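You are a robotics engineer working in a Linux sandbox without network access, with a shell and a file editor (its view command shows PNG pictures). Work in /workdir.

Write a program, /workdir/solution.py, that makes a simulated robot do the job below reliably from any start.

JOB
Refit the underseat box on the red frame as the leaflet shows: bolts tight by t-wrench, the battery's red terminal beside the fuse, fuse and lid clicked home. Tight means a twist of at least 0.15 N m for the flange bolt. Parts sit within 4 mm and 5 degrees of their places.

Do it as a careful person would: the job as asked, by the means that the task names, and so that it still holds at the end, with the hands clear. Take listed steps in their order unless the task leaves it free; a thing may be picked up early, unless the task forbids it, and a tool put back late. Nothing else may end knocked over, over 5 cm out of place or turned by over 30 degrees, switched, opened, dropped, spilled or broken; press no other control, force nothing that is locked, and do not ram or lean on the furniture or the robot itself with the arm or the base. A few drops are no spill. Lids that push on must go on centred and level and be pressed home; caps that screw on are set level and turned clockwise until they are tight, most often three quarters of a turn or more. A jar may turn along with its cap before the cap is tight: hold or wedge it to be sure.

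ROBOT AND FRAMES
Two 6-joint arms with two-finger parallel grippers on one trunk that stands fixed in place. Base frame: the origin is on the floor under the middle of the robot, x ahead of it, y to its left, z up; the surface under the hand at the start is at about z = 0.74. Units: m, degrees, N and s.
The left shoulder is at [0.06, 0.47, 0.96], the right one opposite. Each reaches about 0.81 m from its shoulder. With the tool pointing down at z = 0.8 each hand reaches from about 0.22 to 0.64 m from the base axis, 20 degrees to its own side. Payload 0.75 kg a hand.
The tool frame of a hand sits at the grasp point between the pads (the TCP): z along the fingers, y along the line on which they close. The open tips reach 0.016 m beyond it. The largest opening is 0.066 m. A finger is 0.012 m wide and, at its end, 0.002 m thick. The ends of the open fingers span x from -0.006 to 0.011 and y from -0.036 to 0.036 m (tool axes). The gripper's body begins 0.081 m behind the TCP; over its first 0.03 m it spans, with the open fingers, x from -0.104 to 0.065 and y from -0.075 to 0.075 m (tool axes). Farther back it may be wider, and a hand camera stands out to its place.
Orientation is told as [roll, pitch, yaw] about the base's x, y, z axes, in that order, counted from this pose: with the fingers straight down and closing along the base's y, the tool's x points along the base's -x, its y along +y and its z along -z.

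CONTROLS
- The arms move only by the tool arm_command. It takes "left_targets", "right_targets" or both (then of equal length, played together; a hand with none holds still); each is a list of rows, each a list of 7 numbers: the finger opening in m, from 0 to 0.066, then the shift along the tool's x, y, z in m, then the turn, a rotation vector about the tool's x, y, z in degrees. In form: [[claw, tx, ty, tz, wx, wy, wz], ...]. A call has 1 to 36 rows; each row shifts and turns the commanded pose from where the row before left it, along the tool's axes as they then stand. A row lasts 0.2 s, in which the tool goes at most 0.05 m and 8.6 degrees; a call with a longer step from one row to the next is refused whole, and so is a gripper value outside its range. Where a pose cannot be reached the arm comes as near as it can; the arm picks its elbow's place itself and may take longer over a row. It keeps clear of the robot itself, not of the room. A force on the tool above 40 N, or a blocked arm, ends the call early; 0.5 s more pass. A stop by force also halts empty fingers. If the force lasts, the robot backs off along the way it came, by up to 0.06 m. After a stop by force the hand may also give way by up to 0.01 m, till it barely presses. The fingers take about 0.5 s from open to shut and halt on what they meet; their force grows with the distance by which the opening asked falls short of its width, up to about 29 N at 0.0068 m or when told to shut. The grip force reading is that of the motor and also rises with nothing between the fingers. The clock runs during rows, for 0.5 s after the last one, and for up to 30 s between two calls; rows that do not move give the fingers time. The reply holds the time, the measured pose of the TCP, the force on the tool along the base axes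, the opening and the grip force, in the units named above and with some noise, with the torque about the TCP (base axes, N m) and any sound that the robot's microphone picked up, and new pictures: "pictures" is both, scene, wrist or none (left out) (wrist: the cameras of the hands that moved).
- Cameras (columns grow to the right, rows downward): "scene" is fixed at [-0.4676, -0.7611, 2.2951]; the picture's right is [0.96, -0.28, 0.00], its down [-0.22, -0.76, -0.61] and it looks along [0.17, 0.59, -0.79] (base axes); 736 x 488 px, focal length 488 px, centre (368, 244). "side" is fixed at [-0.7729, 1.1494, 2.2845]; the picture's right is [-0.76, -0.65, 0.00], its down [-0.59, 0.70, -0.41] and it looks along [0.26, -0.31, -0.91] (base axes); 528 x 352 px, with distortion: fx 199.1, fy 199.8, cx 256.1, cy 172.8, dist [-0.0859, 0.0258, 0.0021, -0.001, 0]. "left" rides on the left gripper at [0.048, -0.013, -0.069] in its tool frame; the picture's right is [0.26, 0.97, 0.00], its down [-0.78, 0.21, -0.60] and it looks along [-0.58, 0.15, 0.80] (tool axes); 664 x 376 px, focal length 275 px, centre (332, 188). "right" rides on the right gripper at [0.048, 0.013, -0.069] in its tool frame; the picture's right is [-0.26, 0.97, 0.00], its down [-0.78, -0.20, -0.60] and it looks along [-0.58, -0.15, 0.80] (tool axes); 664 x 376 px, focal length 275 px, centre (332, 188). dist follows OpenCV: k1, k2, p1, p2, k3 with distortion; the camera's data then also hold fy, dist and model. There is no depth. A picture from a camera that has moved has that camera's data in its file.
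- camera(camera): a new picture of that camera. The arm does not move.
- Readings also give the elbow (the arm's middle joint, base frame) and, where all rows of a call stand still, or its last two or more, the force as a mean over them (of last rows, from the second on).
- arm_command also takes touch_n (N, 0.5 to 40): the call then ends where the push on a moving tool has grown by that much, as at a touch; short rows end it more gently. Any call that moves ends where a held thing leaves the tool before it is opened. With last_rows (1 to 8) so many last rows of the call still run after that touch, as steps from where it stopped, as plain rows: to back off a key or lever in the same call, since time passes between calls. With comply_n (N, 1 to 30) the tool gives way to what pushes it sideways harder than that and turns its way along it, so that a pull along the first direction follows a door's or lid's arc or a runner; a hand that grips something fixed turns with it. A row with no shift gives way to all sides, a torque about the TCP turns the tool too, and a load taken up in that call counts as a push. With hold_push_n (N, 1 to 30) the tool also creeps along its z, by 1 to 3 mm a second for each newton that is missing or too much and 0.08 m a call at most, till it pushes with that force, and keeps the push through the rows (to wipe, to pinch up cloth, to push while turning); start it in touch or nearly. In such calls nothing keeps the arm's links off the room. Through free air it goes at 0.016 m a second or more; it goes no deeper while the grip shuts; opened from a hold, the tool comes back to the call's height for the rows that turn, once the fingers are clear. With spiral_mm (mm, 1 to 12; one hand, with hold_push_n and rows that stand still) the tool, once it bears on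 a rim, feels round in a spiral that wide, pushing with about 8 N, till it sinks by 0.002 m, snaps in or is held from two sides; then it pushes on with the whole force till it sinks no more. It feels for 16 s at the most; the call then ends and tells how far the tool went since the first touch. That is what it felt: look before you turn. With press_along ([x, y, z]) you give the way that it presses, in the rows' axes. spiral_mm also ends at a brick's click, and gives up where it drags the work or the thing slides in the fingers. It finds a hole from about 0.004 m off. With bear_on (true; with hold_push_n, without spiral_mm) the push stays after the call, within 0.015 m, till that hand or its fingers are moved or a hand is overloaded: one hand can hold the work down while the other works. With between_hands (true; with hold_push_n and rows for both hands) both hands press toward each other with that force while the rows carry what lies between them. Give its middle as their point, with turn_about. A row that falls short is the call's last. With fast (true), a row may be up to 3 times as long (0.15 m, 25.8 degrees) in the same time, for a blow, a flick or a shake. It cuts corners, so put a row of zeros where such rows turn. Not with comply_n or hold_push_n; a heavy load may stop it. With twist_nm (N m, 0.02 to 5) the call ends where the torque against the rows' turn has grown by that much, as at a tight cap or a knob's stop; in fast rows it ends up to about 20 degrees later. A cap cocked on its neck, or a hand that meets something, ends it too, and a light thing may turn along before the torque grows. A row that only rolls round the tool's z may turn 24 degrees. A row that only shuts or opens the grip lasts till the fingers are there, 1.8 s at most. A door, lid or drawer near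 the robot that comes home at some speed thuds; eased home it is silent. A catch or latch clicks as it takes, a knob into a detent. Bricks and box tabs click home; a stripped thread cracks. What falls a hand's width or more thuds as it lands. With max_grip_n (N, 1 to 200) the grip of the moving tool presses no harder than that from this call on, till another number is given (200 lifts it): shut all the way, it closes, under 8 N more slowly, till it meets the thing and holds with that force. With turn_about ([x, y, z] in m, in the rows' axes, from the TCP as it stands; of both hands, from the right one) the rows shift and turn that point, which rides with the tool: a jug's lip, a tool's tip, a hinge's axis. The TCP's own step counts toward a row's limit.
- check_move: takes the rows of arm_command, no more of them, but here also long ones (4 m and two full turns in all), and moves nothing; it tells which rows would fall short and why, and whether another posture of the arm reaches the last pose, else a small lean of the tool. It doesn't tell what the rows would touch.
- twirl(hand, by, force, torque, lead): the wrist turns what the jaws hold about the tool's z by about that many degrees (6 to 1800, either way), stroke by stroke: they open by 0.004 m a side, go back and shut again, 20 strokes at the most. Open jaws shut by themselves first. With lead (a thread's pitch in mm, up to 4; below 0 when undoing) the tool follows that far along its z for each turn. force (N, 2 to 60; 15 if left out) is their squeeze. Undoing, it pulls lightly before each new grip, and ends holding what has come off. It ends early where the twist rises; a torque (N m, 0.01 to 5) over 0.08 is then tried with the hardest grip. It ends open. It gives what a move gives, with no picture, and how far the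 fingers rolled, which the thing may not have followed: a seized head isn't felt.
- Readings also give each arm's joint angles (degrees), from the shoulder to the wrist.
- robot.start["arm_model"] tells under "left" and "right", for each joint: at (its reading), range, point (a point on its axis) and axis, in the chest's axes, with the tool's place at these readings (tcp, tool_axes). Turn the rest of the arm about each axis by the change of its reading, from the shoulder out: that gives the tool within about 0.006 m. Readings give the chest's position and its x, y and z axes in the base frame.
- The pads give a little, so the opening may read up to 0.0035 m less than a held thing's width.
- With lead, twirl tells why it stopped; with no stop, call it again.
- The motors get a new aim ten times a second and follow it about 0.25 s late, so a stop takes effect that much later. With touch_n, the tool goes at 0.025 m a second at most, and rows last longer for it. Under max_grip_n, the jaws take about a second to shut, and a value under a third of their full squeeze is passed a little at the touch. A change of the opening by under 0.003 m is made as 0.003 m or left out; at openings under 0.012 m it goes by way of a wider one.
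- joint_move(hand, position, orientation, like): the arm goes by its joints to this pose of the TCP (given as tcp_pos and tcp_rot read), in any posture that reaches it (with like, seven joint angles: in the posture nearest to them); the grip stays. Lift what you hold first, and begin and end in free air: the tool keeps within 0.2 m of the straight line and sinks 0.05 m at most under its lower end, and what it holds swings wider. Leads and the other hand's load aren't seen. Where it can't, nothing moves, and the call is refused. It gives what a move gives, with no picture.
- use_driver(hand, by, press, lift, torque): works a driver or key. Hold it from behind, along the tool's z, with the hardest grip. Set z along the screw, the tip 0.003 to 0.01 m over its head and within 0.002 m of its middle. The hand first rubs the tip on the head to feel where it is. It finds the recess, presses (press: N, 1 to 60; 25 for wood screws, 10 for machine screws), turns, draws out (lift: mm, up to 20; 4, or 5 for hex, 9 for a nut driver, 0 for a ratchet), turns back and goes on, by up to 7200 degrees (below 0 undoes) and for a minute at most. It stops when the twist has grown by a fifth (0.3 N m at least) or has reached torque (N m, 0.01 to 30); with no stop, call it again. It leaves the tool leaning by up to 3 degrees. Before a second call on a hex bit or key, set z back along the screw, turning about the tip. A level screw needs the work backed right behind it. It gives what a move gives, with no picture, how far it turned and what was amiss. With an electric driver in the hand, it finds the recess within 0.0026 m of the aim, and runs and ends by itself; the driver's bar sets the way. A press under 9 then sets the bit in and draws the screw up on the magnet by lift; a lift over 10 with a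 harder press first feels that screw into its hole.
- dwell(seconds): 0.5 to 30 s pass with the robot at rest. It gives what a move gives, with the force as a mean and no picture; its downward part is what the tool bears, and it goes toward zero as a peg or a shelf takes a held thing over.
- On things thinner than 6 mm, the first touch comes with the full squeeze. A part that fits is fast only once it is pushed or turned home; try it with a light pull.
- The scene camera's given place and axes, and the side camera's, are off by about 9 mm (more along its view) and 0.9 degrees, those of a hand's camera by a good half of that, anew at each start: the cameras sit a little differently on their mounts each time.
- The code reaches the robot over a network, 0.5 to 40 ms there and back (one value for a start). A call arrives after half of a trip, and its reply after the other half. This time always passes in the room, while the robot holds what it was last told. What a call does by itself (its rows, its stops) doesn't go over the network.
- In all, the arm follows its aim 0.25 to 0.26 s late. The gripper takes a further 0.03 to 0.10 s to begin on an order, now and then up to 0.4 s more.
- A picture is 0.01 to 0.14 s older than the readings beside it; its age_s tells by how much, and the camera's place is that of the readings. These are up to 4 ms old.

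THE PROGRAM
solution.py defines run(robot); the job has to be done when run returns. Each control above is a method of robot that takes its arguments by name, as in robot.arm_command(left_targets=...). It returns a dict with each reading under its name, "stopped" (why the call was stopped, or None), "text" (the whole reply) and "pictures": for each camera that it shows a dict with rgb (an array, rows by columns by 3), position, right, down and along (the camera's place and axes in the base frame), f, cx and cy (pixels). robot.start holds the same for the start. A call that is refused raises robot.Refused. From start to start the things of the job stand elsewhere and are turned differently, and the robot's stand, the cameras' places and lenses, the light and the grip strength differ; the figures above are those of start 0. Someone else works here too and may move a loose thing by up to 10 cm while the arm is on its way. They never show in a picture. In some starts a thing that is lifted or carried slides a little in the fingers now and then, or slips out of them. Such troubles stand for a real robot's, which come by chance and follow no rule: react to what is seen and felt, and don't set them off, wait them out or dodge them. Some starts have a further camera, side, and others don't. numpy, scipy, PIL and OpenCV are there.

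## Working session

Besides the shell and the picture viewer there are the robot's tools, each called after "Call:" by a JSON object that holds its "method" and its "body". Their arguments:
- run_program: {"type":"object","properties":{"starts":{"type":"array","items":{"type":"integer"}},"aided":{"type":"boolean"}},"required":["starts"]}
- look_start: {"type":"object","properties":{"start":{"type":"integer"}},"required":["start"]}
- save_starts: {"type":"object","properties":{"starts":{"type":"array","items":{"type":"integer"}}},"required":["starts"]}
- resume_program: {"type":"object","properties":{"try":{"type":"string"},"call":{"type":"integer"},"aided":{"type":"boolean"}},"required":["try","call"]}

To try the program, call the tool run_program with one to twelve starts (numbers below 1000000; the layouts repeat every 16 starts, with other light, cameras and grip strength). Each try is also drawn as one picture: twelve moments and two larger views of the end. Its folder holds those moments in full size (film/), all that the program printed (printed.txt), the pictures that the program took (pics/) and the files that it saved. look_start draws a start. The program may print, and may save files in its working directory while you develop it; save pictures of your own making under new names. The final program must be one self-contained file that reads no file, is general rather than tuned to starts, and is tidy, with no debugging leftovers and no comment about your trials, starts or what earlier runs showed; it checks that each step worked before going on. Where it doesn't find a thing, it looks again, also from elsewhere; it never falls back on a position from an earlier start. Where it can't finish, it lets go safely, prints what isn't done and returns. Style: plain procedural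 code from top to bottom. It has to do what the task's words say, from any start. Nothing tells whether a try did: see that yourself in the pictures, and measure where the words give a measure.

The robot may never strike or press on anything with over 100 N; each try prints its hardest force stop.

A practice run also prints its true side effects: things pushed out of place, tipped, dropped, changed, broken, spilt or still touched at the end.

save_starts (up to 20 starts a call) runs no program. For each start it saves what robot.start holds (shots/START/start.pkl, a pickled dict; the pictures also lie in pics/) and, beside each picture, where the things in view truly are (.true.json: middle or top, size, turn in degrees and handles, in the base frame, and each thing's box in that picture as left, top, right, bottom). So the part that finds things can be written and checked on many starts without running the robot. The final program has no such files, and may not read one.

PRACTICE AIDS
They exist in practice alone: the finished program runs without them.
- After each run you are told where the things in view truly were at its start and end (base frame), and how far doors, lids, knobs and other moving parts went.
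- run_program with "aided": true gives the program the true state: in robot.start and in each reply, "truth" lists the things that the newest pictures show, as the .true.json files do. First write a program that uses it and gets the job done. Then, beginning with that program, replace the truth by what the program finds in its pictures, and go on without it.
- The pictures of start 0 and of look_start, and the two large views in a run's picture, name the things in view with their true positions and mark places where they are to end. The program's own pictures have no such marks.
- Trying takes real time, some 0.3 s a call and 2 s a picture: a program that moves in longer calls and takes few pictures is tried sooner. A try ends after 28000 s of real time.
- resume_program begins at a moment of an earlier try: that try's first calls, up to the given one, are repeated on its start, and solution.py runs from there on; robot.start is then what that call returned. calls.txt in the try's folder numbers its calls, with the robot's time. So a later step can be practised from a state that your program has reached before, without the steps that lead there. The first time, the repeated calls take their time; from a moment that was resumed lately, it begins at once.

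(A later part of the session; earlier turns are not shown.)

Call:
{"method": "run_program", "body": {"starts": [1,2,4,5,6,10,11,13], "aided": true}}

```text
start 1: the program ran to its end; ended at 4311 s after 1985 calls; force stops 0; side effects: none; picture: runs/060_start1/film.png
truly, at the start (base frame, m): underseat box middle [0.561, -0.474, 0.795], turned -5.0 degrees; slim battery middle [0.625, 0.154, 0.787], turned 74.0 degrees; flange bolt middle [0.354, 0.322, 0.747], turned 143.0 degrees; flange bolt middle [0.394, 0.195, 0.749], turned -175.0 degrees; flange bolt middle [0.341, 0.216, 0.747], turned 139.0 degrees; flange bolt middle [0.375, 0.156, 0.747], turned 147.0 degrees; fuse block middle [0.472, 0.202, 0.753], turned 7.0 degrees; battery lid middle [0.589, 0.307, 0.749], turned -94.0 degrees; short t-wrench middle [0.445, 0.39, 0.83], turned 0.0 degrees
truly, at the end (base frame, m): underseat box middle [0.544, -0.1, 0.809], turned -90.0 degrees; slim battery middle [0.545, 0.011, 0.805], turned -90.0 degrees; flange bolt middle [0.46, -0.282, 0.863], turned -69.0 degrees; fuse block middle [0.472, 0.202, 0.753], turned 7.0 degrees; battery lid middle [0.589, 0.307, 0.749], turned -94.0 degrees; short t-wrench middle [0.444, 0.39, 0.83], turned -70.0 degrees; lid middle [0.293, -0.811, 1.121], turned 177.0 degrees; spray can middle [0.293, -0.811, 1.037], turned 177.0 degrees; motor oil bottle middle [0.144, -0.805, 1.059], turned -180.0 degrees; lid middle [0.144, -0.805, 1.163], turned -180.0 degrees; coolant bottle middle [0.432, -0.807, 1.059], turned 176.0 degrees; lid middle [0.432, -0.807, 1.163], turned 176.0 degrees
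Not done: the fuse, the lid
RESULT t 4310.8 cpu 591 calls 1985 pics 675 troubles ['the fuse or a bolt was not found', 'the left shoulder cannot lift its load', 'the left shoulder cannot lift its load', 'the fuse was not found', 'the fuse was not found', 'the fuse was not found']

start 2: the program ran to its end; ended at 2959 s after 1457 calls; force stops 1, the hardest at 40 N; side effects: none; picture: runs/060_start2/film.png
truly, at the start (base frame, m): underseat box middle [0.626, -0.512, 0.795], turned 30.0 degrees; slim battery middle [0.647, 0.164, 0.787], turned -49.0 degrees; flange bolt middle [0.389, 0.214, 0.746], turned -146.0 degrees; flange bolt middle [0.359, 0.253, 0.747], turned 128.0 degrees; flange bolt middle [0.475, 0.179, 0.747], turned -126.0 degrees; flange bolt middle [0.387, 0.081, 0.747], turned -46.0 degrees; fuse block middle [0.352, 0.134, 0.748], turned -7.0 degrees; battery lid middle [0.574, 0.292, 0.749], turned -92.0 degrees; short t-wrench middle [0.445, 0.39, 0.83], turned 0.0 degrees
truly, at the end (base frame, m): underseat box middle [0.545, -0.1, 0.809], turned -90.0 degrees; slim battery middle [0.544, 0.012, 0.805], turned -91.0 degrees; flange bolt middle [0.495, 0.082, 0.863], turned -124.0 degrees; flange bolt middle [0.595, 0.082, 0.863], turned -35.0 degrees; battery lid middle [0.545, 0.007, 0.864], turned -90.0 degrees; short t-wrench middle [0.444, 0.39, 0.83], turned -87.0 degrees; lid middle [0.293, -0.811, 1.121], turned 177.0 degrees; spray can middle [0.293, -0.811, 1.037], turned 177.0 degrees; motor oil bottle middle [0.144, -0.805, 1.059], turned -180.0 degrees; lid middle [0.144, -0.805, 1.163], turned -180.0 degrees; coolant bottle middle [0.432, -0.807, 1.059], turned 176.0 degrees; lid middle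 [0.432, -0.807, 1.163], turned 176.0 degrees
Done.
RESULT t 2959.3 cpu 227 calls 1457 pics 381 troubles ['there is no free way for the left arm', 'the right arm was stopped in row 3 (right hand): the force on the tool']

start 4: the program ran to its end; ended at 3094 s after 1505 calls; force stops 0; side effects: none; picture: runs/060_start4/film.png
truly, at the start (base frame, m): underseat box middle [0.699, -0.452, 0.795], turned -178.0 degrees; slim battery middle [0.663, 0.227, 0.787], turned -80.0 degrees; flange bolt middle [0.409, 0.264, 0.755], turned 166.0 degrees; flange bolt middle [0.483, 0.251, 0.747], turned -37.0 degrees; flange bolt middle [0.384, 0.184, 0.747], turned 22.0 degrees; fuse block middle [0.352, -0.098, 0.748], turned -123.0 degrees; battery lid middle [0.633, 0.342, 0.749], turned -94.0 degrees; short t-wrench middle [0.445, 0.44, 0.83], turned 0.0 degrees
truly, at the end (base frame, m): underseat box middle [0.545, -0.05, 0.809], turned -90.0 degrees; slim battery middle [0.545, 0.063, 0.805], turned -90.0 degrees; flange bolt middle [0.46, -0.232, 0.863], turned -14.0 degrees; battery lid middle [0.545, 0.057, 0.864], turned -90.0 degrees; short t-wrench middle [0.444, 0.439, 0.83], turned 71.0 degrees; lid middle [0.293, -0.761, 1.121], turned 177.0 degrees; spray can middle [0.293, -0.761, 1.037], turned 177.0 degrees; motor oil bottle middle [0.144, -0.755, 1.059], turned -180.0 degrees; coolant bottle middle [0.432, -0.757, 1.059], turned 176.0 degrees; motor oil bottle middle [0.006, -0.755, 1.059], turned 177.0 degrees
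Done.
RESULT t 3094.2 cpu 266 calls 1505 pics 393 troubles ['there is no free way for the right arm', 'there is no free way for the right arm', 'the bolt 1 is not well in the hand']

start 5: the program ran to its end; ended at 781 s after 365 calls; force stops 1, the hardest at 40 N; side effects: none; picture: runs/060_start5/film.png
truly, at the start (base frame, m): underseat box middle [0.514, -0.381, 0.795], turned -94.0 degrees; slim battery middle [0.719, 0.259, 0.787], turned -122.0 degrees; flange bolt middle [0.482, 0.405, 0.755], turned 114.0 degrees; flange bolt middle [0.531, 0.334, 0.747], turned -146.0 degrees; flange bolt middle [0.401, 0.307, 0.747], turned 124.0 degrees; flange bolt middle [0.452, 0.215, 0.747], turned -144.0 degrees; fuse block middle [0.381, 0.125, 0.748], turned 139.0 degrees; battery lid middle [0.651, 0.385, 0.749], turned -93.0 degrees; short t-wrench middle [0.495, 0.49, 0.83], turned 0.0 degrees
truly, at the end (base frame, m): underseat box middle [0.589, -0.004, 0.869], turned -91.0 degrees; slim battery middle [0.719, 0.259, 0.787], turned -122.0 degrees; flange bolt middle [0.482, 0.405, 0.755], turned 114.0 degrees; flange bolt middle [0.531, 0.334, 0.747], turned -146.0 degrees; flange bolt middle [0.401, 0.307, 0.747], turned 124.0 degrees; flange bolt middle [0.452, 0.215, 0.747], turned -144.0 degrees; fuse block middle [0.381, 0.125, 0.748], turned 139.0 degrees; battery lid middle [0.651, 0.385, 0.749], turned -93.0 degrees; lid middle [0.343, -0.711, 1.121], turned 177.0 degrees; motor oil bottle middle [0.194, -0.705, 1.059], turned -180.0 degrees; spray can middle [0.343, -0.711, 1.037], turned 177.0 degrees; lid middle [0.194, -0.705, 1.163], turned -180.0 degrees; short t-wrench middle [0.495, 0.49, 0.83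], turned 0.0 degrees; coolant bottle middle [0.483, -0.706, 1.059], turned 176.0 degrees; lid middle [0.483, -0.706, 1.163], turned 176.0 degrees; motor oil bottle middle [0.056, -0.705, 1.059], turned 177.0 degrees
Not done: the box on the frame, lining up the box, starting bolt 1, starting bolt 2, starting bolt 3, starting bolt 4, tightening bolt 1, tightening bolt 2, tightening bolt 3, tightening bolt 4, the wrench back in its stand, the battery, the fuse, the lid
RESULT t 781.2 cpu 135 calls 365 pics 155 troubles ['the right arm was stopped in row 9 (right hand): the force on the tool', 'the box was not found', 'the box was not found']

start 6: the program ran to its end; ended at 1991 s after 948 calls; force stops 0; side effects: tub wrench is still touched; picture: runs/060_start6/film.png
truly, at the start (base frame, m): underseat box middle [0.494, -0.441, 0.795], turned 26.0 degrees; slim battery middle [0.635, 0.254, 0.787], turned -92.0 degrees; flange bolt middle [0.433, 0.433, 0.755], turned -62.0 degrees; flange bolt middle [0.388, 0.273, 0.749], turned 158.0 degrees; flange bolt middle [0.482, 0.327, 0.747], turned 84.0 degrees; flange bolt middle [0.487, 0.235, 0.747], turned -132.0 degrees; fuse block middle [0.501, 0.393, 0.748], turned -92.0 degrees; battery lid middle [0.625, 0.407, 0.749], turned 93.0 degrees; short t-wrench middle [0.445, 0.49, 0.83], turned 0.0 degrees
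truly, at the end (base frame, m): underseat box middle [0.545, 0.0, 0.809], turned -90.0 degrees; slim battery middle [0.635, 0.254, 0.787], turned -92.0 degrees; flange bolt middle [0.63, -0.182, 0.869], turned -141.0 degrees; flange bolt middle [0.46, -0.182, 0.863], turned 155.0 degrees; fuse block middle [0.501, 0.393, 0.748], turned -92.0 degrees; battery lid middle [0.625, 0.407, 0.749], turned 93.0 degrees; short t-wrench middle [0.44, -0.194, 1.035], turned 172.0 degrees
Not done: tightening bolt 3, tightening bolt 4, the wrench back in its stand, the battery, the fuse, the lid
RESULT t 1991.0 cpu 173 calls 948 pics 265 troubles ['the wrench is not seen', 'the wrench is not seen', 'the wrench is not seen']

start 10: the program ran to its end; ended at 3111 s after 1575 calls; force stops 0; side effects: none; picture: runs/060_start10/film.png
truly, at the start (base frame, m): underseat box middle [0.521, -0.479, 0.795], turned -136.0 degrees; slim battery middle [0.514, 0.165, 0.787], turned -18.0 degrees; flange bolt middle [0.399, 0.213, 0.747], turned 168.0 degrees; flange bolt middle [0.363, 0.265, 0.755], turned -104.0 degrees; flange bolt middle [0.412, 0.188, 0.747], turned 164.0 degrees; flange bolt middle [0.298, 0.242, 0.749], turned 158.0 degrees; fuse block middle [0.405, 0.282, 0.748], turned -127.0 degrees; battery lid middle [0.56, 0.34, 0.749], turned 72.0 degrees; short t-wrench middle [0.345, 0.39, 0.83], turned 0.0 degrees
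truly, at the end (base frame, m): underseat box middle [0.445, -0.1, 0.809], turned -90.0 degrees; slim battery middle [0.446, 0.013, 0.805], turned -90.0 degrees; flange bolt middle [0.36, -0.282, 0.863], turned -127.0 degrees; fuse block middle [0.393, -0.029, 0.833], turned 89.0 degrees; battery lid middle [0.445, 0.007, 0.864], turned -90.0 degrees; short t-wrench middle [0.345, 0.391, 0.83], turned 81.0 degrees; coolant bottle middle [0.332, -0.807, 1.059], turned 176.0 degrees; motor oil bottle middle [0.044, -0.805, 1.059], turned -180.0 degrees; lid middle [0.044, -0.805, 1.163], turned -180.0 degrees
Done.
RESULT t 3110.5 cpu 247 calls 1575 pics 416 troubles ['the wrench is not seen']

start 11: the program ran to its end; ended at 1232 s after 578 calls; force stops 1, the hardest at 45 N; side effects: none; picture: runs/060_start11/film.png
truly, at the start (base frame, m): underseat box middle [0.428, -0.434, 0.795], turned 88.0 degrees; slim battery middle [0.635, 0.206, 0.787], turned 61.0 degrees; flange bolt middle [0.427, 0.347, 0.746], turned -48.0 degrees; flange bolt middle [0.36, 0.284, 0.755], turned -17.0 degrees; flange bolt middle [0.461, 0.221, 0.747], turned -127.0 degrees; flange bolt middle [0.46, 0.188, 0.747], turned 104.0 degrees; fuse block middle [0.307, 0.36, 0.748], turned -142.0 degrees; battery lid middle [0.583, 0.337, 0.749], turned -90.0 degrees; short t-wrench middle [0.395, 0.44, 0.83], turned 0.0 degrees
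truly, at the end (base frame, m): underseat box middle [0.494, -0.05, 0.809], turned -90.0 degrees; slim battery middle [0.635, 0.206, 0.787], turned 61.0 degrees; flange bolt middle [0.427, 0.347, 0.746], turned -48.0 degrees; fuse block middle [0.307, 0.36, 0.748], turned -142.0 degrees; battery lid middle [0.583, 0.337, 0.749], turned -90.0 degrees; short t-wrench middle [0.395, 0.44, 0.83], turned 0.0 degrees; lid middle [0.243, -0.761, 1.121], turned 177.0 degrees; spray can middle [0.243, -0.761, 1.037], turned 177.0 degrees; coolant bottle middle [0.383, -0.756, 1.059], turned 176.0 degrees; lid middle [0.383, -0.756, 1.163], turned 176.0 degrees; motor oil bottle middle [0.094, -0.755, 1.059], turned -180.0 degrees; lid middle [0.094, -0.755, 1.163], turned -180.0 degrees; motor oil bottle middle [-0.044, -0.755, 1.059], turned 177.0 degrees
Not done: starting bolt 1, starting bolt 2, starting bolt 3, starting bolt 4, tightening bolt 1, tightening bolt 2, tightening bolt 3, tightening bolt 4, the wrench back in its stand, the battery, the fuse, the lid
RESULT t 1232.4 cpu 209 calls 578 pics 234 troubles ['the right arm was stopped in row 3 (right hand): the force on the tool', 'the left arm was stopped in row 5 (left hand): the held thing left the', 'the bolt 1 was not found', 'the bolt 1 was not found']

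start 13: the program ran to its end; ended at 3620 s after 1913 calls; force stops 0; side effects: none; picture: runs/060_start13/film.png
truly, at the start (base frame, m): underseat box middle [0.468, -0.344, 0.795], turned -19.0 degrees; slim battery middle [0.606, 0.329, 0.787], turned -71.0 degrees; flange bolt middle [0.403, 0.461, 0.755], turned 101.0 degrees; flange bolt middle [0.423, 0.368, 0.749], turned -1.0 degrees; flange bolt middle [0.493, 0.35, 0.747], turned -136.0 degrees; flange bolt middle [0.397, 0.283, 0.747], turned -118.0 degrees; fuse block middle [0.518, 0.188, 0.758], turned 119.0 degrees; battery lid middle [0.597, 0.517, 0.749], turned 160.0 degrees; short t-wrench middle [0.395, 0.54, 0.83], turned 0.0 degrees
truly, at the end (base frame, m): underseat box middle [0.495, 0.05, 0.809], turned -90.0 degrees; slim battery middle [0.496, 0.163, 0.805], turned -90.0 degrees; flange bolt middle [0.41, -0.132, 0.863], turned 93.0 degrees; flange bolt middle [0.445, 0.232, 0.863], turned -67.0 degrees; battery lid middle [0.495, 0.157, 0.864], turned -90.0 degrees; lid middle [0.243, -0.661, 1.121], turned 177.0 degrees; spray can middle [0.243, -0.661, 1.037], turned 177.0 degrees; coolant bottle middle [0.382, -0.657, 1.059], turned 176.0 degrees; short t-wrench middle [0.395, 0.539, 0.83], turned 90.0 degrees; motor oil bottle middle [0.094, -0.655, 1.059], turned -180.0 degrees; lid middle [0.094, -0.655, 1.163], turned -180.0 degrees; motor oil bottle middle [-0.044, -0.655, 1.059], turned 177.0 degrees
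Done.
RESULT t 3619.8 cpu 301 calls 1913 pics 521 troubles ['the bolt 3 is not where it was', 'the bolt 3 is not where it was', 'the wrench does not go in']
```

```bash
cd /workdir; ls; ls src dev; wc -l src/*.py; ls runs | tail -12
```

```text
dev
pics
runs
shots
solution.py
src
start0
tmp
dev:
ba0.py
ba1.py
base0.py
bx.py
c0.py
c1.py
cal0.py
cv.py
dbg.py
e1.py
e10.py
e11.py
e12.py
e13.py
e14.py
e15.py
e16.py
e17.py
e18.py
e19.py
e2.py
e20.py
e21.py
e22.py
e23.py
e24.py
e25.py
e26.py
e3.py
e30.py
e31.py
e32.py
e33.py
e34.py
e4.py
e5.py
e6.py
e7.py
e8.py
e9.py
edgefit.py
fit0.py
k2.py
k3.py
kba.py
kin.py
last.py
lay.py
ld.py
mk.sh
mont.py
mot0.py
mot1.py
off.py
old_p6.py
ortho.py
sh.py
short.py
stop.py
stops.py
sub.py
sv.py
truth.py
w0.py
w1.py

src:
p1.py
p2.py
p3.py
p4.py
p5.py
p6.py
p7.py
p7a.py
p7b.py
p7c.py
p8.py
p9.py
p9a.py
p9b.py
   237 src/p1.py
   172 src/p2.py
   164 src/p3.py
   252 src/p4.py
   107 src/p5.py
   181 src/p6.py
    29 src/p7.py
    91 src/p7a.py
    69 src/p7b.py
   212 src/p7c.py
   168 src/p8.py
   176 src/p9.py
   297 src/p9a.py
    64 src/p9b.py
  2219 total
059_start5
059_start7
059_start8
059_start9
060_start1
060_start10
060_start11
060_start13
060_start2
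060_start4
060_start5
060_start6
```

```bash
cd /workdir; cat src/p1*.py src/p2*.py
```

```text
"""Refit the underseat box on the red frame: box, four bolts, battery, fuse, lid."""
from itertools import combinations, product

import cv2
import numpy as np
import scipy.sparse as sparse
from scipy.sparse.csgraph import connected_components, dijkstra
from scipy.spatial import ConvexHull
from scipy.spatial.distance import cdist
from scipy.spatial.transform import Rotation

MM = 0.001
X, Y, Z = np.eye(3)
HANDS = ('left', 'right')
OTHER = {'left': 'right', 'right': 'left'}
SIDE = {'left': 1, 'right': -1}
RANDOM = np.random.default_rng(0)

NOW = {}      # the robot, its last readings and the height of the table
ARM = {}      # for each hand: its calibration, its last order and what it holds
PLACE = {}    # for each thing: its pose
WORLD = {}    # for each thing: the blocks that the arms have to keep clear of
THREADS = {}  # for two of the frame's holes: their place, and the views that showed them
FITTED = set()    # the things that are in their places


class Failed(Exception):
    """A step could not be done."""


# ---------------------------------------------------------------- geometry

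def unit(v):
    return np.asarray(v, float) / np.linalg.norm(v, axis=-1, keepdims=True)


def rot(axis, degrees):
    return Rotation.from_rotvec(np.asarray(axis, float) * np.radians(degrees)).as_matrix()


def rz(degrees):
    c, s = np.cos(np.radians(degrees)), np.sin(np.radians(degrees))
    return np.array([[c, -s, 0], [s, c, 0], [0, 0, 1]])


def ry(degrees):
    c, s = np.cos(np.radians(degrees)), np.sin(np.radians(degrees))
    return np.array([[c, 0, s], [0, 1, 0], [-s, 0, c]])


def rvec(R):
    return np.degrees(Rotation.from_matrix(R).as_rotvec())


def pose(R, p=(0, 0, 0)):
    T = np.eye(4)
    T[:3, :3], T[:3, 3] = R, p
    return T


def shift(p):
    return pose(np.eye(3), p)


def up(height):
    return shift(Z * height)


def about(point, R):
    return shift(point) @ pose(R) @ shift(-np.asarray(point))


def inv(T):
    return pose(T[:3, :3].T, -T[:3, :3].T @ T[:3, 3])


def at(T, points):
    return np.asarray(points, float) @ T[:3, :3].T + T[:3, 3]


def twist(v):
    """The pose for a shift in mm and a rotation vector in degrees."""
    return pose(rot(v[3:], 1), np.asarray(v[:3]) * MM)


def apart(A, B):
    return np.linalg.norm(A[:3, 3] - B[:3, 3])


def angle(A, B):
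    cosine = (np.sum(A[:3, :3] * B[:3, :3]) - 1) / 2
    return np.degrees(np.arccos(np.clip(cosine, -1, 1)))


def between(A, B, t):
    R = rot(rvec(B[:3, :3] @ A[:3, :3].T), t) @ A[:3, :3]
    return pose(R, A[:3, 3] + t * (B - A)[:3, 3])


def bearing(v):
    return np.degrees(np.arctan2(v[1], v[0]))


def slant(v):
    """The angle between a direction and the vertical."""
    return np.degrees(np.arctan2(np.hypot(v[0], v[1]), v[2]))


def wrap(degrees, period=360):
    return (np.asarray(degrees) + period / 2) % period - period / 2


def level(T):
    return pose(rz(bearing(T[:3, 0])), T[:3, 3])


# -------------------------------------------------------------- kinematics

DOWN = np.diag([-1.0, 1, -1])
SHOULDER = {h: np.array([0.06, 0.47 * SIDE[h], 0.96]) for h in HANDS}
JOINT_SIGN = {'left': np.array([-1.0, 1, 1, -1, 1, -1]), 'right': np.ones(6)}
UPPER_ARM, FOREARM, HAND = np.array([0.0595, 0, 0.3]), 0.3, 0.1998
LOWEST = np.array([-175, -104, 2, -175, -105, -175])
HIGHEST = np.array([175, 70, 178, 175, 126, 175])
AHEAD = np.array([0, 9, 130, 0, 41, 0])    # in this posture the fingertips are about where they are read
STIFFNESS = np.array([300, 160, 250, 65, 110, 10])
STALL = 12.2    # N m; the shoulder can hold more than this, but it cannot rise against it
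HEAVY = 0.3     # kg; a thing of this mass droops in the fingers, and cannot be lifted far out
PAD = np.array([2.7, 0, 12]) * MM    # middle of the fingertips' pads in the tool frame
MOUNT = {h: pose(Rotation.from_matrix([[0.2565 * s, -0.7752, -0.5772], [0.9666, 0.2057 * s, 0.1532 * s],
                                       [0, -0.5972, 0.8021]]).as_matrix(), [0.0477, -0.0127 * s, -0.0697])
         for h, s in SIDE.items()}    # each hand's camera in its tool frame, by design


def pointing(azimuth, tilt, roll=0):
    """The tool leaning from straight down toward an azimuth; with no roll its camera is low."""
    return rz(azimuth) @ ry(-tilt) @ DOWN @ rz(roll)


def chain(h, q):
    """The joints' axes, a point on each of them, and the pose of the tool."""
    R1 = rz(q[0])
    R2 = R1 @ ry(q[1])
    R3 = R2 @ ry(q[2])
    R4 = R3 @ rz(q[3])
    R5 = R4 @ ry(q[4])
    elbow = SHOULDER[h] + R2 @ UPPER_ARM
    wrist = elbow + R3[:, 2] * FOREARM
    axes = np.array([Z, R1[:, 1], R2[:, 1], R3[:, 2], R4[:, 1], R5[:, 2]])
    points = np.array([SHOULDER[h], SHOULDER[h], elbow, wrist, wrist, wrist])
    return axes, points, pose(R5 @ rz(q[5]), wrist + R5[:, 2] * HAND)


def fk(h, q):
    return chain(h, q)[2]


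def ik(h, T, near, margin):
    """The joint angles nearest to `near` that reach T, or None."""
    w = T[:3, 3] - T[:3, 2] * HAND - SHOULDER[h]
    upper, crank = np.linalg.norm(UPPER_ARM), slant(UPPER_ARM)
    cosine = (w @ w - upper ** 2 - FOREARM ** 2) / (2 * upper * FOREARM)
    if abs(cosine) > 1 - margin * 0.006:
        return None
    bend = np.arccos(min(cosine, 1))
    lead = np.degrees(np.arctan2(FOREARM * np.sin(bend), upper + FOREARM * cosine))
    arm = [bearing(w), slant(w) - lead - crank, np.degrees(bend) + crank]
    M = (rz(arm[0]) @ ry(arm[1] + arm[2])).T @ T[:3, :3]
    a, b, c = bearing(M[:, 2]), slant(M[:, 2]), bearing([-M[2, 0], M[2, 1]])
    both = [np.array(arm + [a, b, c]), np.array(arm + [wrap(a + 180), -b, wrap(c + 180)])]
    fit = [q for q in both if np.all(q > LOWEST + margin) and np.all(q < HIGHEST - margin)]
    return min(fit, key=lambda q: np.abs(q - near).sum(), default=None)


def read_pose(h):
    R = Rotation.from_euler('xyz', NOW['read'][h + '_tcp_rot'], degrees=True).as_matrix()
    return pose(R @ DOWN, NOW['read'][h + '_tcp_pos'])


def joints(h):
    """The joint angles as read, made finer by the reading of the tool's pose."""
    q = np.delete(NOW['read'][h + '_joint angles'], 2) * JOINT_SIGN[h]
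    fine = ik(h, read_pose(h), q, -10)
    return fine if fine is not None and np.abs(fine - q).max() < 0.15 else q


def opening(h):
    return NOW['read'][h + '_finger_gap']


def actual(h, q):
    """The true joint angles at these readings: the pose that is read is shifted, and the joints' zeros are off."""
    return ik(h, shift(ARM[h]['bias']) @ fk(h, q), q, -90) + ARM[h]['offsets']


def tool_at(h, q):
    """Where the tool truly is at these joint readings."""
    return ARM[h]['base'] @ fk(h, actual(h, q))


def here(h):
    return tool_at(h, joints(h))


def goal(h):
    return tool_at(h, ARM[h]['q'])


def solve(h, T, near=None, margin=3):
    """The joint readings at which the tool truly is at T, or None."""
    arm = ARM[h]
    q = ik(h, inv(arm['base']) @ T, arm['q'] if near is None else near, margin)
    return None if q is None else ik(h, shift(-arm['bias']) @ fk(h, q - arm['offsets']), q, 0.5)


def arc(h, q0, q1, step=0.035, turn=7):
    """Even steps of the joints from q0 to q1."""
    Ts = [fk(h, q) for q in np.linspace(q0, q1, 7)]
    longest = max(max(apart(A, B) / step, angle(A, B) / turn) for A, B in zip(Ts, Ts[1:]))
    return list(np.linspace(q0, q1, int(6 * longest) + 2)[1:])


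def trace(h, q0, poses):
    """The joint angles along some poses of the tool, or None if one can't be reached."""
    qs = [q0]
    for T in poses:
        q = solve(h, T, qs[-1], 1.5)
        if q is None or np.abs(q - qs[-1]).max() > 35:
            return None
        qs.append(q)
    return qs[1:]


def straight(h, q0, B, step=0.02, turn=6):
    A = tool_at(h, q0)
    n = int(max(apart(A, B) / step, angle(A, B) / turn)) + 1
    return trace(h, q0, [between(A, B, (i + 1) / n) for i in range(n)])


# ------------------------------------------------- driving the soft joints

def call(control, **arguments):
    reply = getattr(NOW['robot'], control)(**arguments)
    if 'left_tcp_pos' in reply:
        NOW['read'] = reply
    NOW['clicks'] += any(word in str(reply.get('heard')) for word in ('snap', 'click'))
    return reply


def torques(h, q, force, point):
    """The joint torques from a force on a point that is given in the tool frame."""
    axes, points, T = chain(h, q)
    return np.cross(axes, at(T, point) - points) @ force


def weights(h, q, mass, centre):
    """The joint torques from the arm's own weight, and those from a load with its centre in the tool frame."""
    axes, points, T = chain(h, q)
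    shoulder, elbow, wrist = points[1:4]
    links = ((0.8, 0.3 * shoulder + 0.7 * elbow, 2), (0.35, 0.65 * elbow + 0.35 * wrist, 3),
             (0.45, 0.15 * elbow + 0.85 * wrist, 4), (0.85, wrist + 0.07 * T[:3, 2], 6))
    own = np.zeros(6)
    for kg, point, n in links:
        own[:n] -= 9.81 * kg * np.cross(axes[:n], point - points[:n])[:, 2]
    return own, torques(h, q, -9.81 * mass * Z, centre)


def strain(h, q, load=None):
    """The torque on the shoulder, with what the hand holds or with a load of this mass and centre."""
    return sum(weights(h, q, *(load or (ARM[h]['mass'], ARM[h]['centre']))))[1]


def may_rise(h, q):
    return ARM[h]['mass'] < HEAVY or strain(h, q) < NOW['limit']


def tipped(h, T, degrees):
    """The tool's pose T with the wrist tipped toward the shoulder about the foot of what the hand holds."""
    outward = unit((at(T, -HAND * Z) - SHOULDER[h]) * [1, 1, 0])
    return about(at(T, ARM[h]['inside'][:3, 3]), rot(np.cross(outward, Z), degrees)) @ T


def spared(h, q0, q1):
    """The joints q1, with the load tipped a little if the shoulder would have to rise from q0 but cannot."""
    if q1[1] > q0[1] - 0.1 or may_rise(h, q0):
        return q1
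    for degrees in np.arange(0, 6, 0.1):
        q = solve(h, tipped(h, tool_at(h, q1), -degrees), q1, 0.5)
        if q is not None and q[1] >= q0[1]:
            return q
    raise Failed('the %s shoulder cannot lift its load' % h)


def aim(h, q, way=0):
    """The aim that holds the joints at q against gravity, and against friction on their way."""
    own, load = weights(h, q, ARM[h]['mass'], ARM[h]['centre'])
    sag = own * [0, 0.125, 0.15, 0.5, 0.3, 0] + np.degrees(load / STIFFNESS)
    friction = [0.13, 0.19, 0.12, 0.22, 0.25, 0.11] + np.abs(own + load) * [0, 0.08, 0.083, 0.12, 0, 0]
    return q - sag + friction * way


def send(h, aims, gap=None, **options):
    """Play a list of joint aims as rows, and tell if they ran to their end."""
    arm, rows = ARM[h], []
    arm['gap'] = arm['gap'] if gap is None else gap
    for q in aims:
        A, B = fk(h, arm['aim']), fk(h, q)
        n = int(max(apart(A, B) / 0.04, angle(A, B) / 7.5)) + 1
        for step in np.linspace(arm['aim'], q, n + 1)[1:]:
            B = fk(h, step)
            D, A = inv(A) @ B, B
            rows.append([float(x) for x in (arm['gap'], *D[:3, 3], *rvec(D[:3, :3]))])
        arm['aim'] = q
    for i in range(0, len(rows), 36):
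        reply = call('arm_command', **{h + '_targets': rows[i:i + 36]}, **options)
        if reply['stopped'] or 'out of reach' in reply['text']:
            resync(h)
            if reply['stopped'] and not options:
                raise Failed('the %s arm was %s' % (h, reply['stopped']))
            return False
    return True


def resync(h):
    """Order the pose in which the arm is, so that the running sum of the rows is known again."""
    arm = ARM[h]
    arm['q'] = joints(h)
    arm['aim'] = aim(h, arm['q'])
    T = fk(h, arm['aim'])
    turn = Rotation.from_matrix(T[:3, :3] @ DOWN).as_euler('xyz', degrees=True)
    like = np.insert(arm['q'] * JOINT_SIGN[h], 2, 0)
    try:
        call('joint_move', hand=h, position=T[:3, 3].tolist(), orientation=turn.tolist(), like=like.tolist())
    except NOW['robot'].Refused:
        arm['aim'] = arm['q']


def follow(h, qs, gap=None, **options):
    """Lead the joints through qs, taking up their friction on the way and easing off at the end.
    The more the shoulder bears, the more slowly it can rise."""
    last, way, aims = joints(h), np.zeros(6), []
    q = last
    for target in qs:
        target = spared(h, q, target)
        rows = int(max(q[1] - target[1], 0) / max(1.8 * (STALL - strain(h, q)), 0.25)) + 1
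        for q in np.linspace(q, target, rows + 1)[1:]:
            moves = np.abs(q - last) > [0.03, 0.03 if may_rise(h, q) else 0.11, 0.03, 0.03, 0.03, 0.03]
            way, last = np.where(moves, np.sign(q - last), way), np.where(moves, q, last)
            aims.append(aim(h, q, 0.85 * way))
    ARM[h]['q'] = q
    return send(h, aims + [aims[-1], aim(h, q)], gap, **options)


def learn(h, gain=0.2):
    """The sum of the rows drifts: after a move in free air, correct it by where the arm came to rest."""
    ARM[h]['aim'] = ARM[h]['aim'] + gain * np.clip(joints(h) - ARM[h]['q'], -2, 2)


def line(h, T, gap=None, step=0.02):
    qs = straight(h, ARM[h]['q'], T, step)
    if qs is None or not follow(h, qs, gap):
        raise Failed('a straight move is out of reach of the %s arm' % h)


def grip(h, gap):
    send(h, [ARM[h]['aim']] * 2, gap)
    return opening(h)


def settle(h, T, point=PAD, tolerance=0.0005, lever=0.012, tries=8):
    """Bring the tool to T by small pushes on a few joints at a time. What counts is the place of
    `point`, its height less than the rest, and the turn as it shows on an arm of length `lever`."""
    weight, boost = np.array([1, 1, 0.5]), np.full(6, 0.7)
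    scatter = np.array([0.2, 0.35, 0.3, 0.2, 0.2, 0.1]) * MM
    for attempt in range(tries + 1):
        q = joints(h)
        now = tool_at(h, q)
        error = np.r_[(at(T, point) - at(now, point)) * weight, lever * np.radians(rvec((T @ inv(now))[:3, :3]))]
        if np.linalg.norm(error) < tolerance or attempt == tries:
            break
        J = np.radians(np.r_[[torques(h, q, row, point) for row in np.diag(weight)], lever * chain(h, q)[0].T])
        plans, free = [], may_rise(h, q)
        for some in (list(c) for n in range(1, 6) for c in combinations(range(6), n)):
            dq = np.zeros(6)
            dq[some] = np.linalg.solve(J[:, some].T @ J[:, some] + 1e-7 * np.eye(len(some)), J[:, some].T @ error)
            if dq[1] >= 0 or free:
                plans.append((np.sum((error - J @ dq) ** 2) + 1e-7 * dq @ dq + np.sum(scatter[some] ** 2), dq))
        dq = min(plans, key=lambda plan: plan[0])[1]
        ARM[h]['q'] = q + dq
        send(h, [aim(h, q + dq, np.sign(dq) * boost)] * 2 + [aim(h, q + dq)])
        done = np.divide(joints(h) - q, dq, out=np.ones(6), where=dq != 0)
        boost += 0.12 * (done < 0.5) - 0.1 * (done > 1.5)
        learn(h, 0.3)
    ARM[h]['q'] = q
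    return np.linalg.norm(error) < tolerance


def hold(h, name=None, points=(), mass=0, centre=PAD):
    """Note what a hand holds: its outline, mass and centre, in the tool frame."""
    ARM[h].update(thing=name, held=np.reshape(points, (-1, 3)), mass=mass, centre=centre)


def begin(robot):
    NOW.update(robot=robot, read=robot.start, table=0.74, pictures=0, clicks=0, missed=[], chance=0, limit=STALL)
    cv2.setNumThreads(1)
    for h in HANDS:
        ARM[h] = dict(gap=0.066, base=np.eye(4), bias=np.zeros(3), offsets=np.zeros(6), mount=MOUNT[h])
        hold(h)
        resync(h)
```

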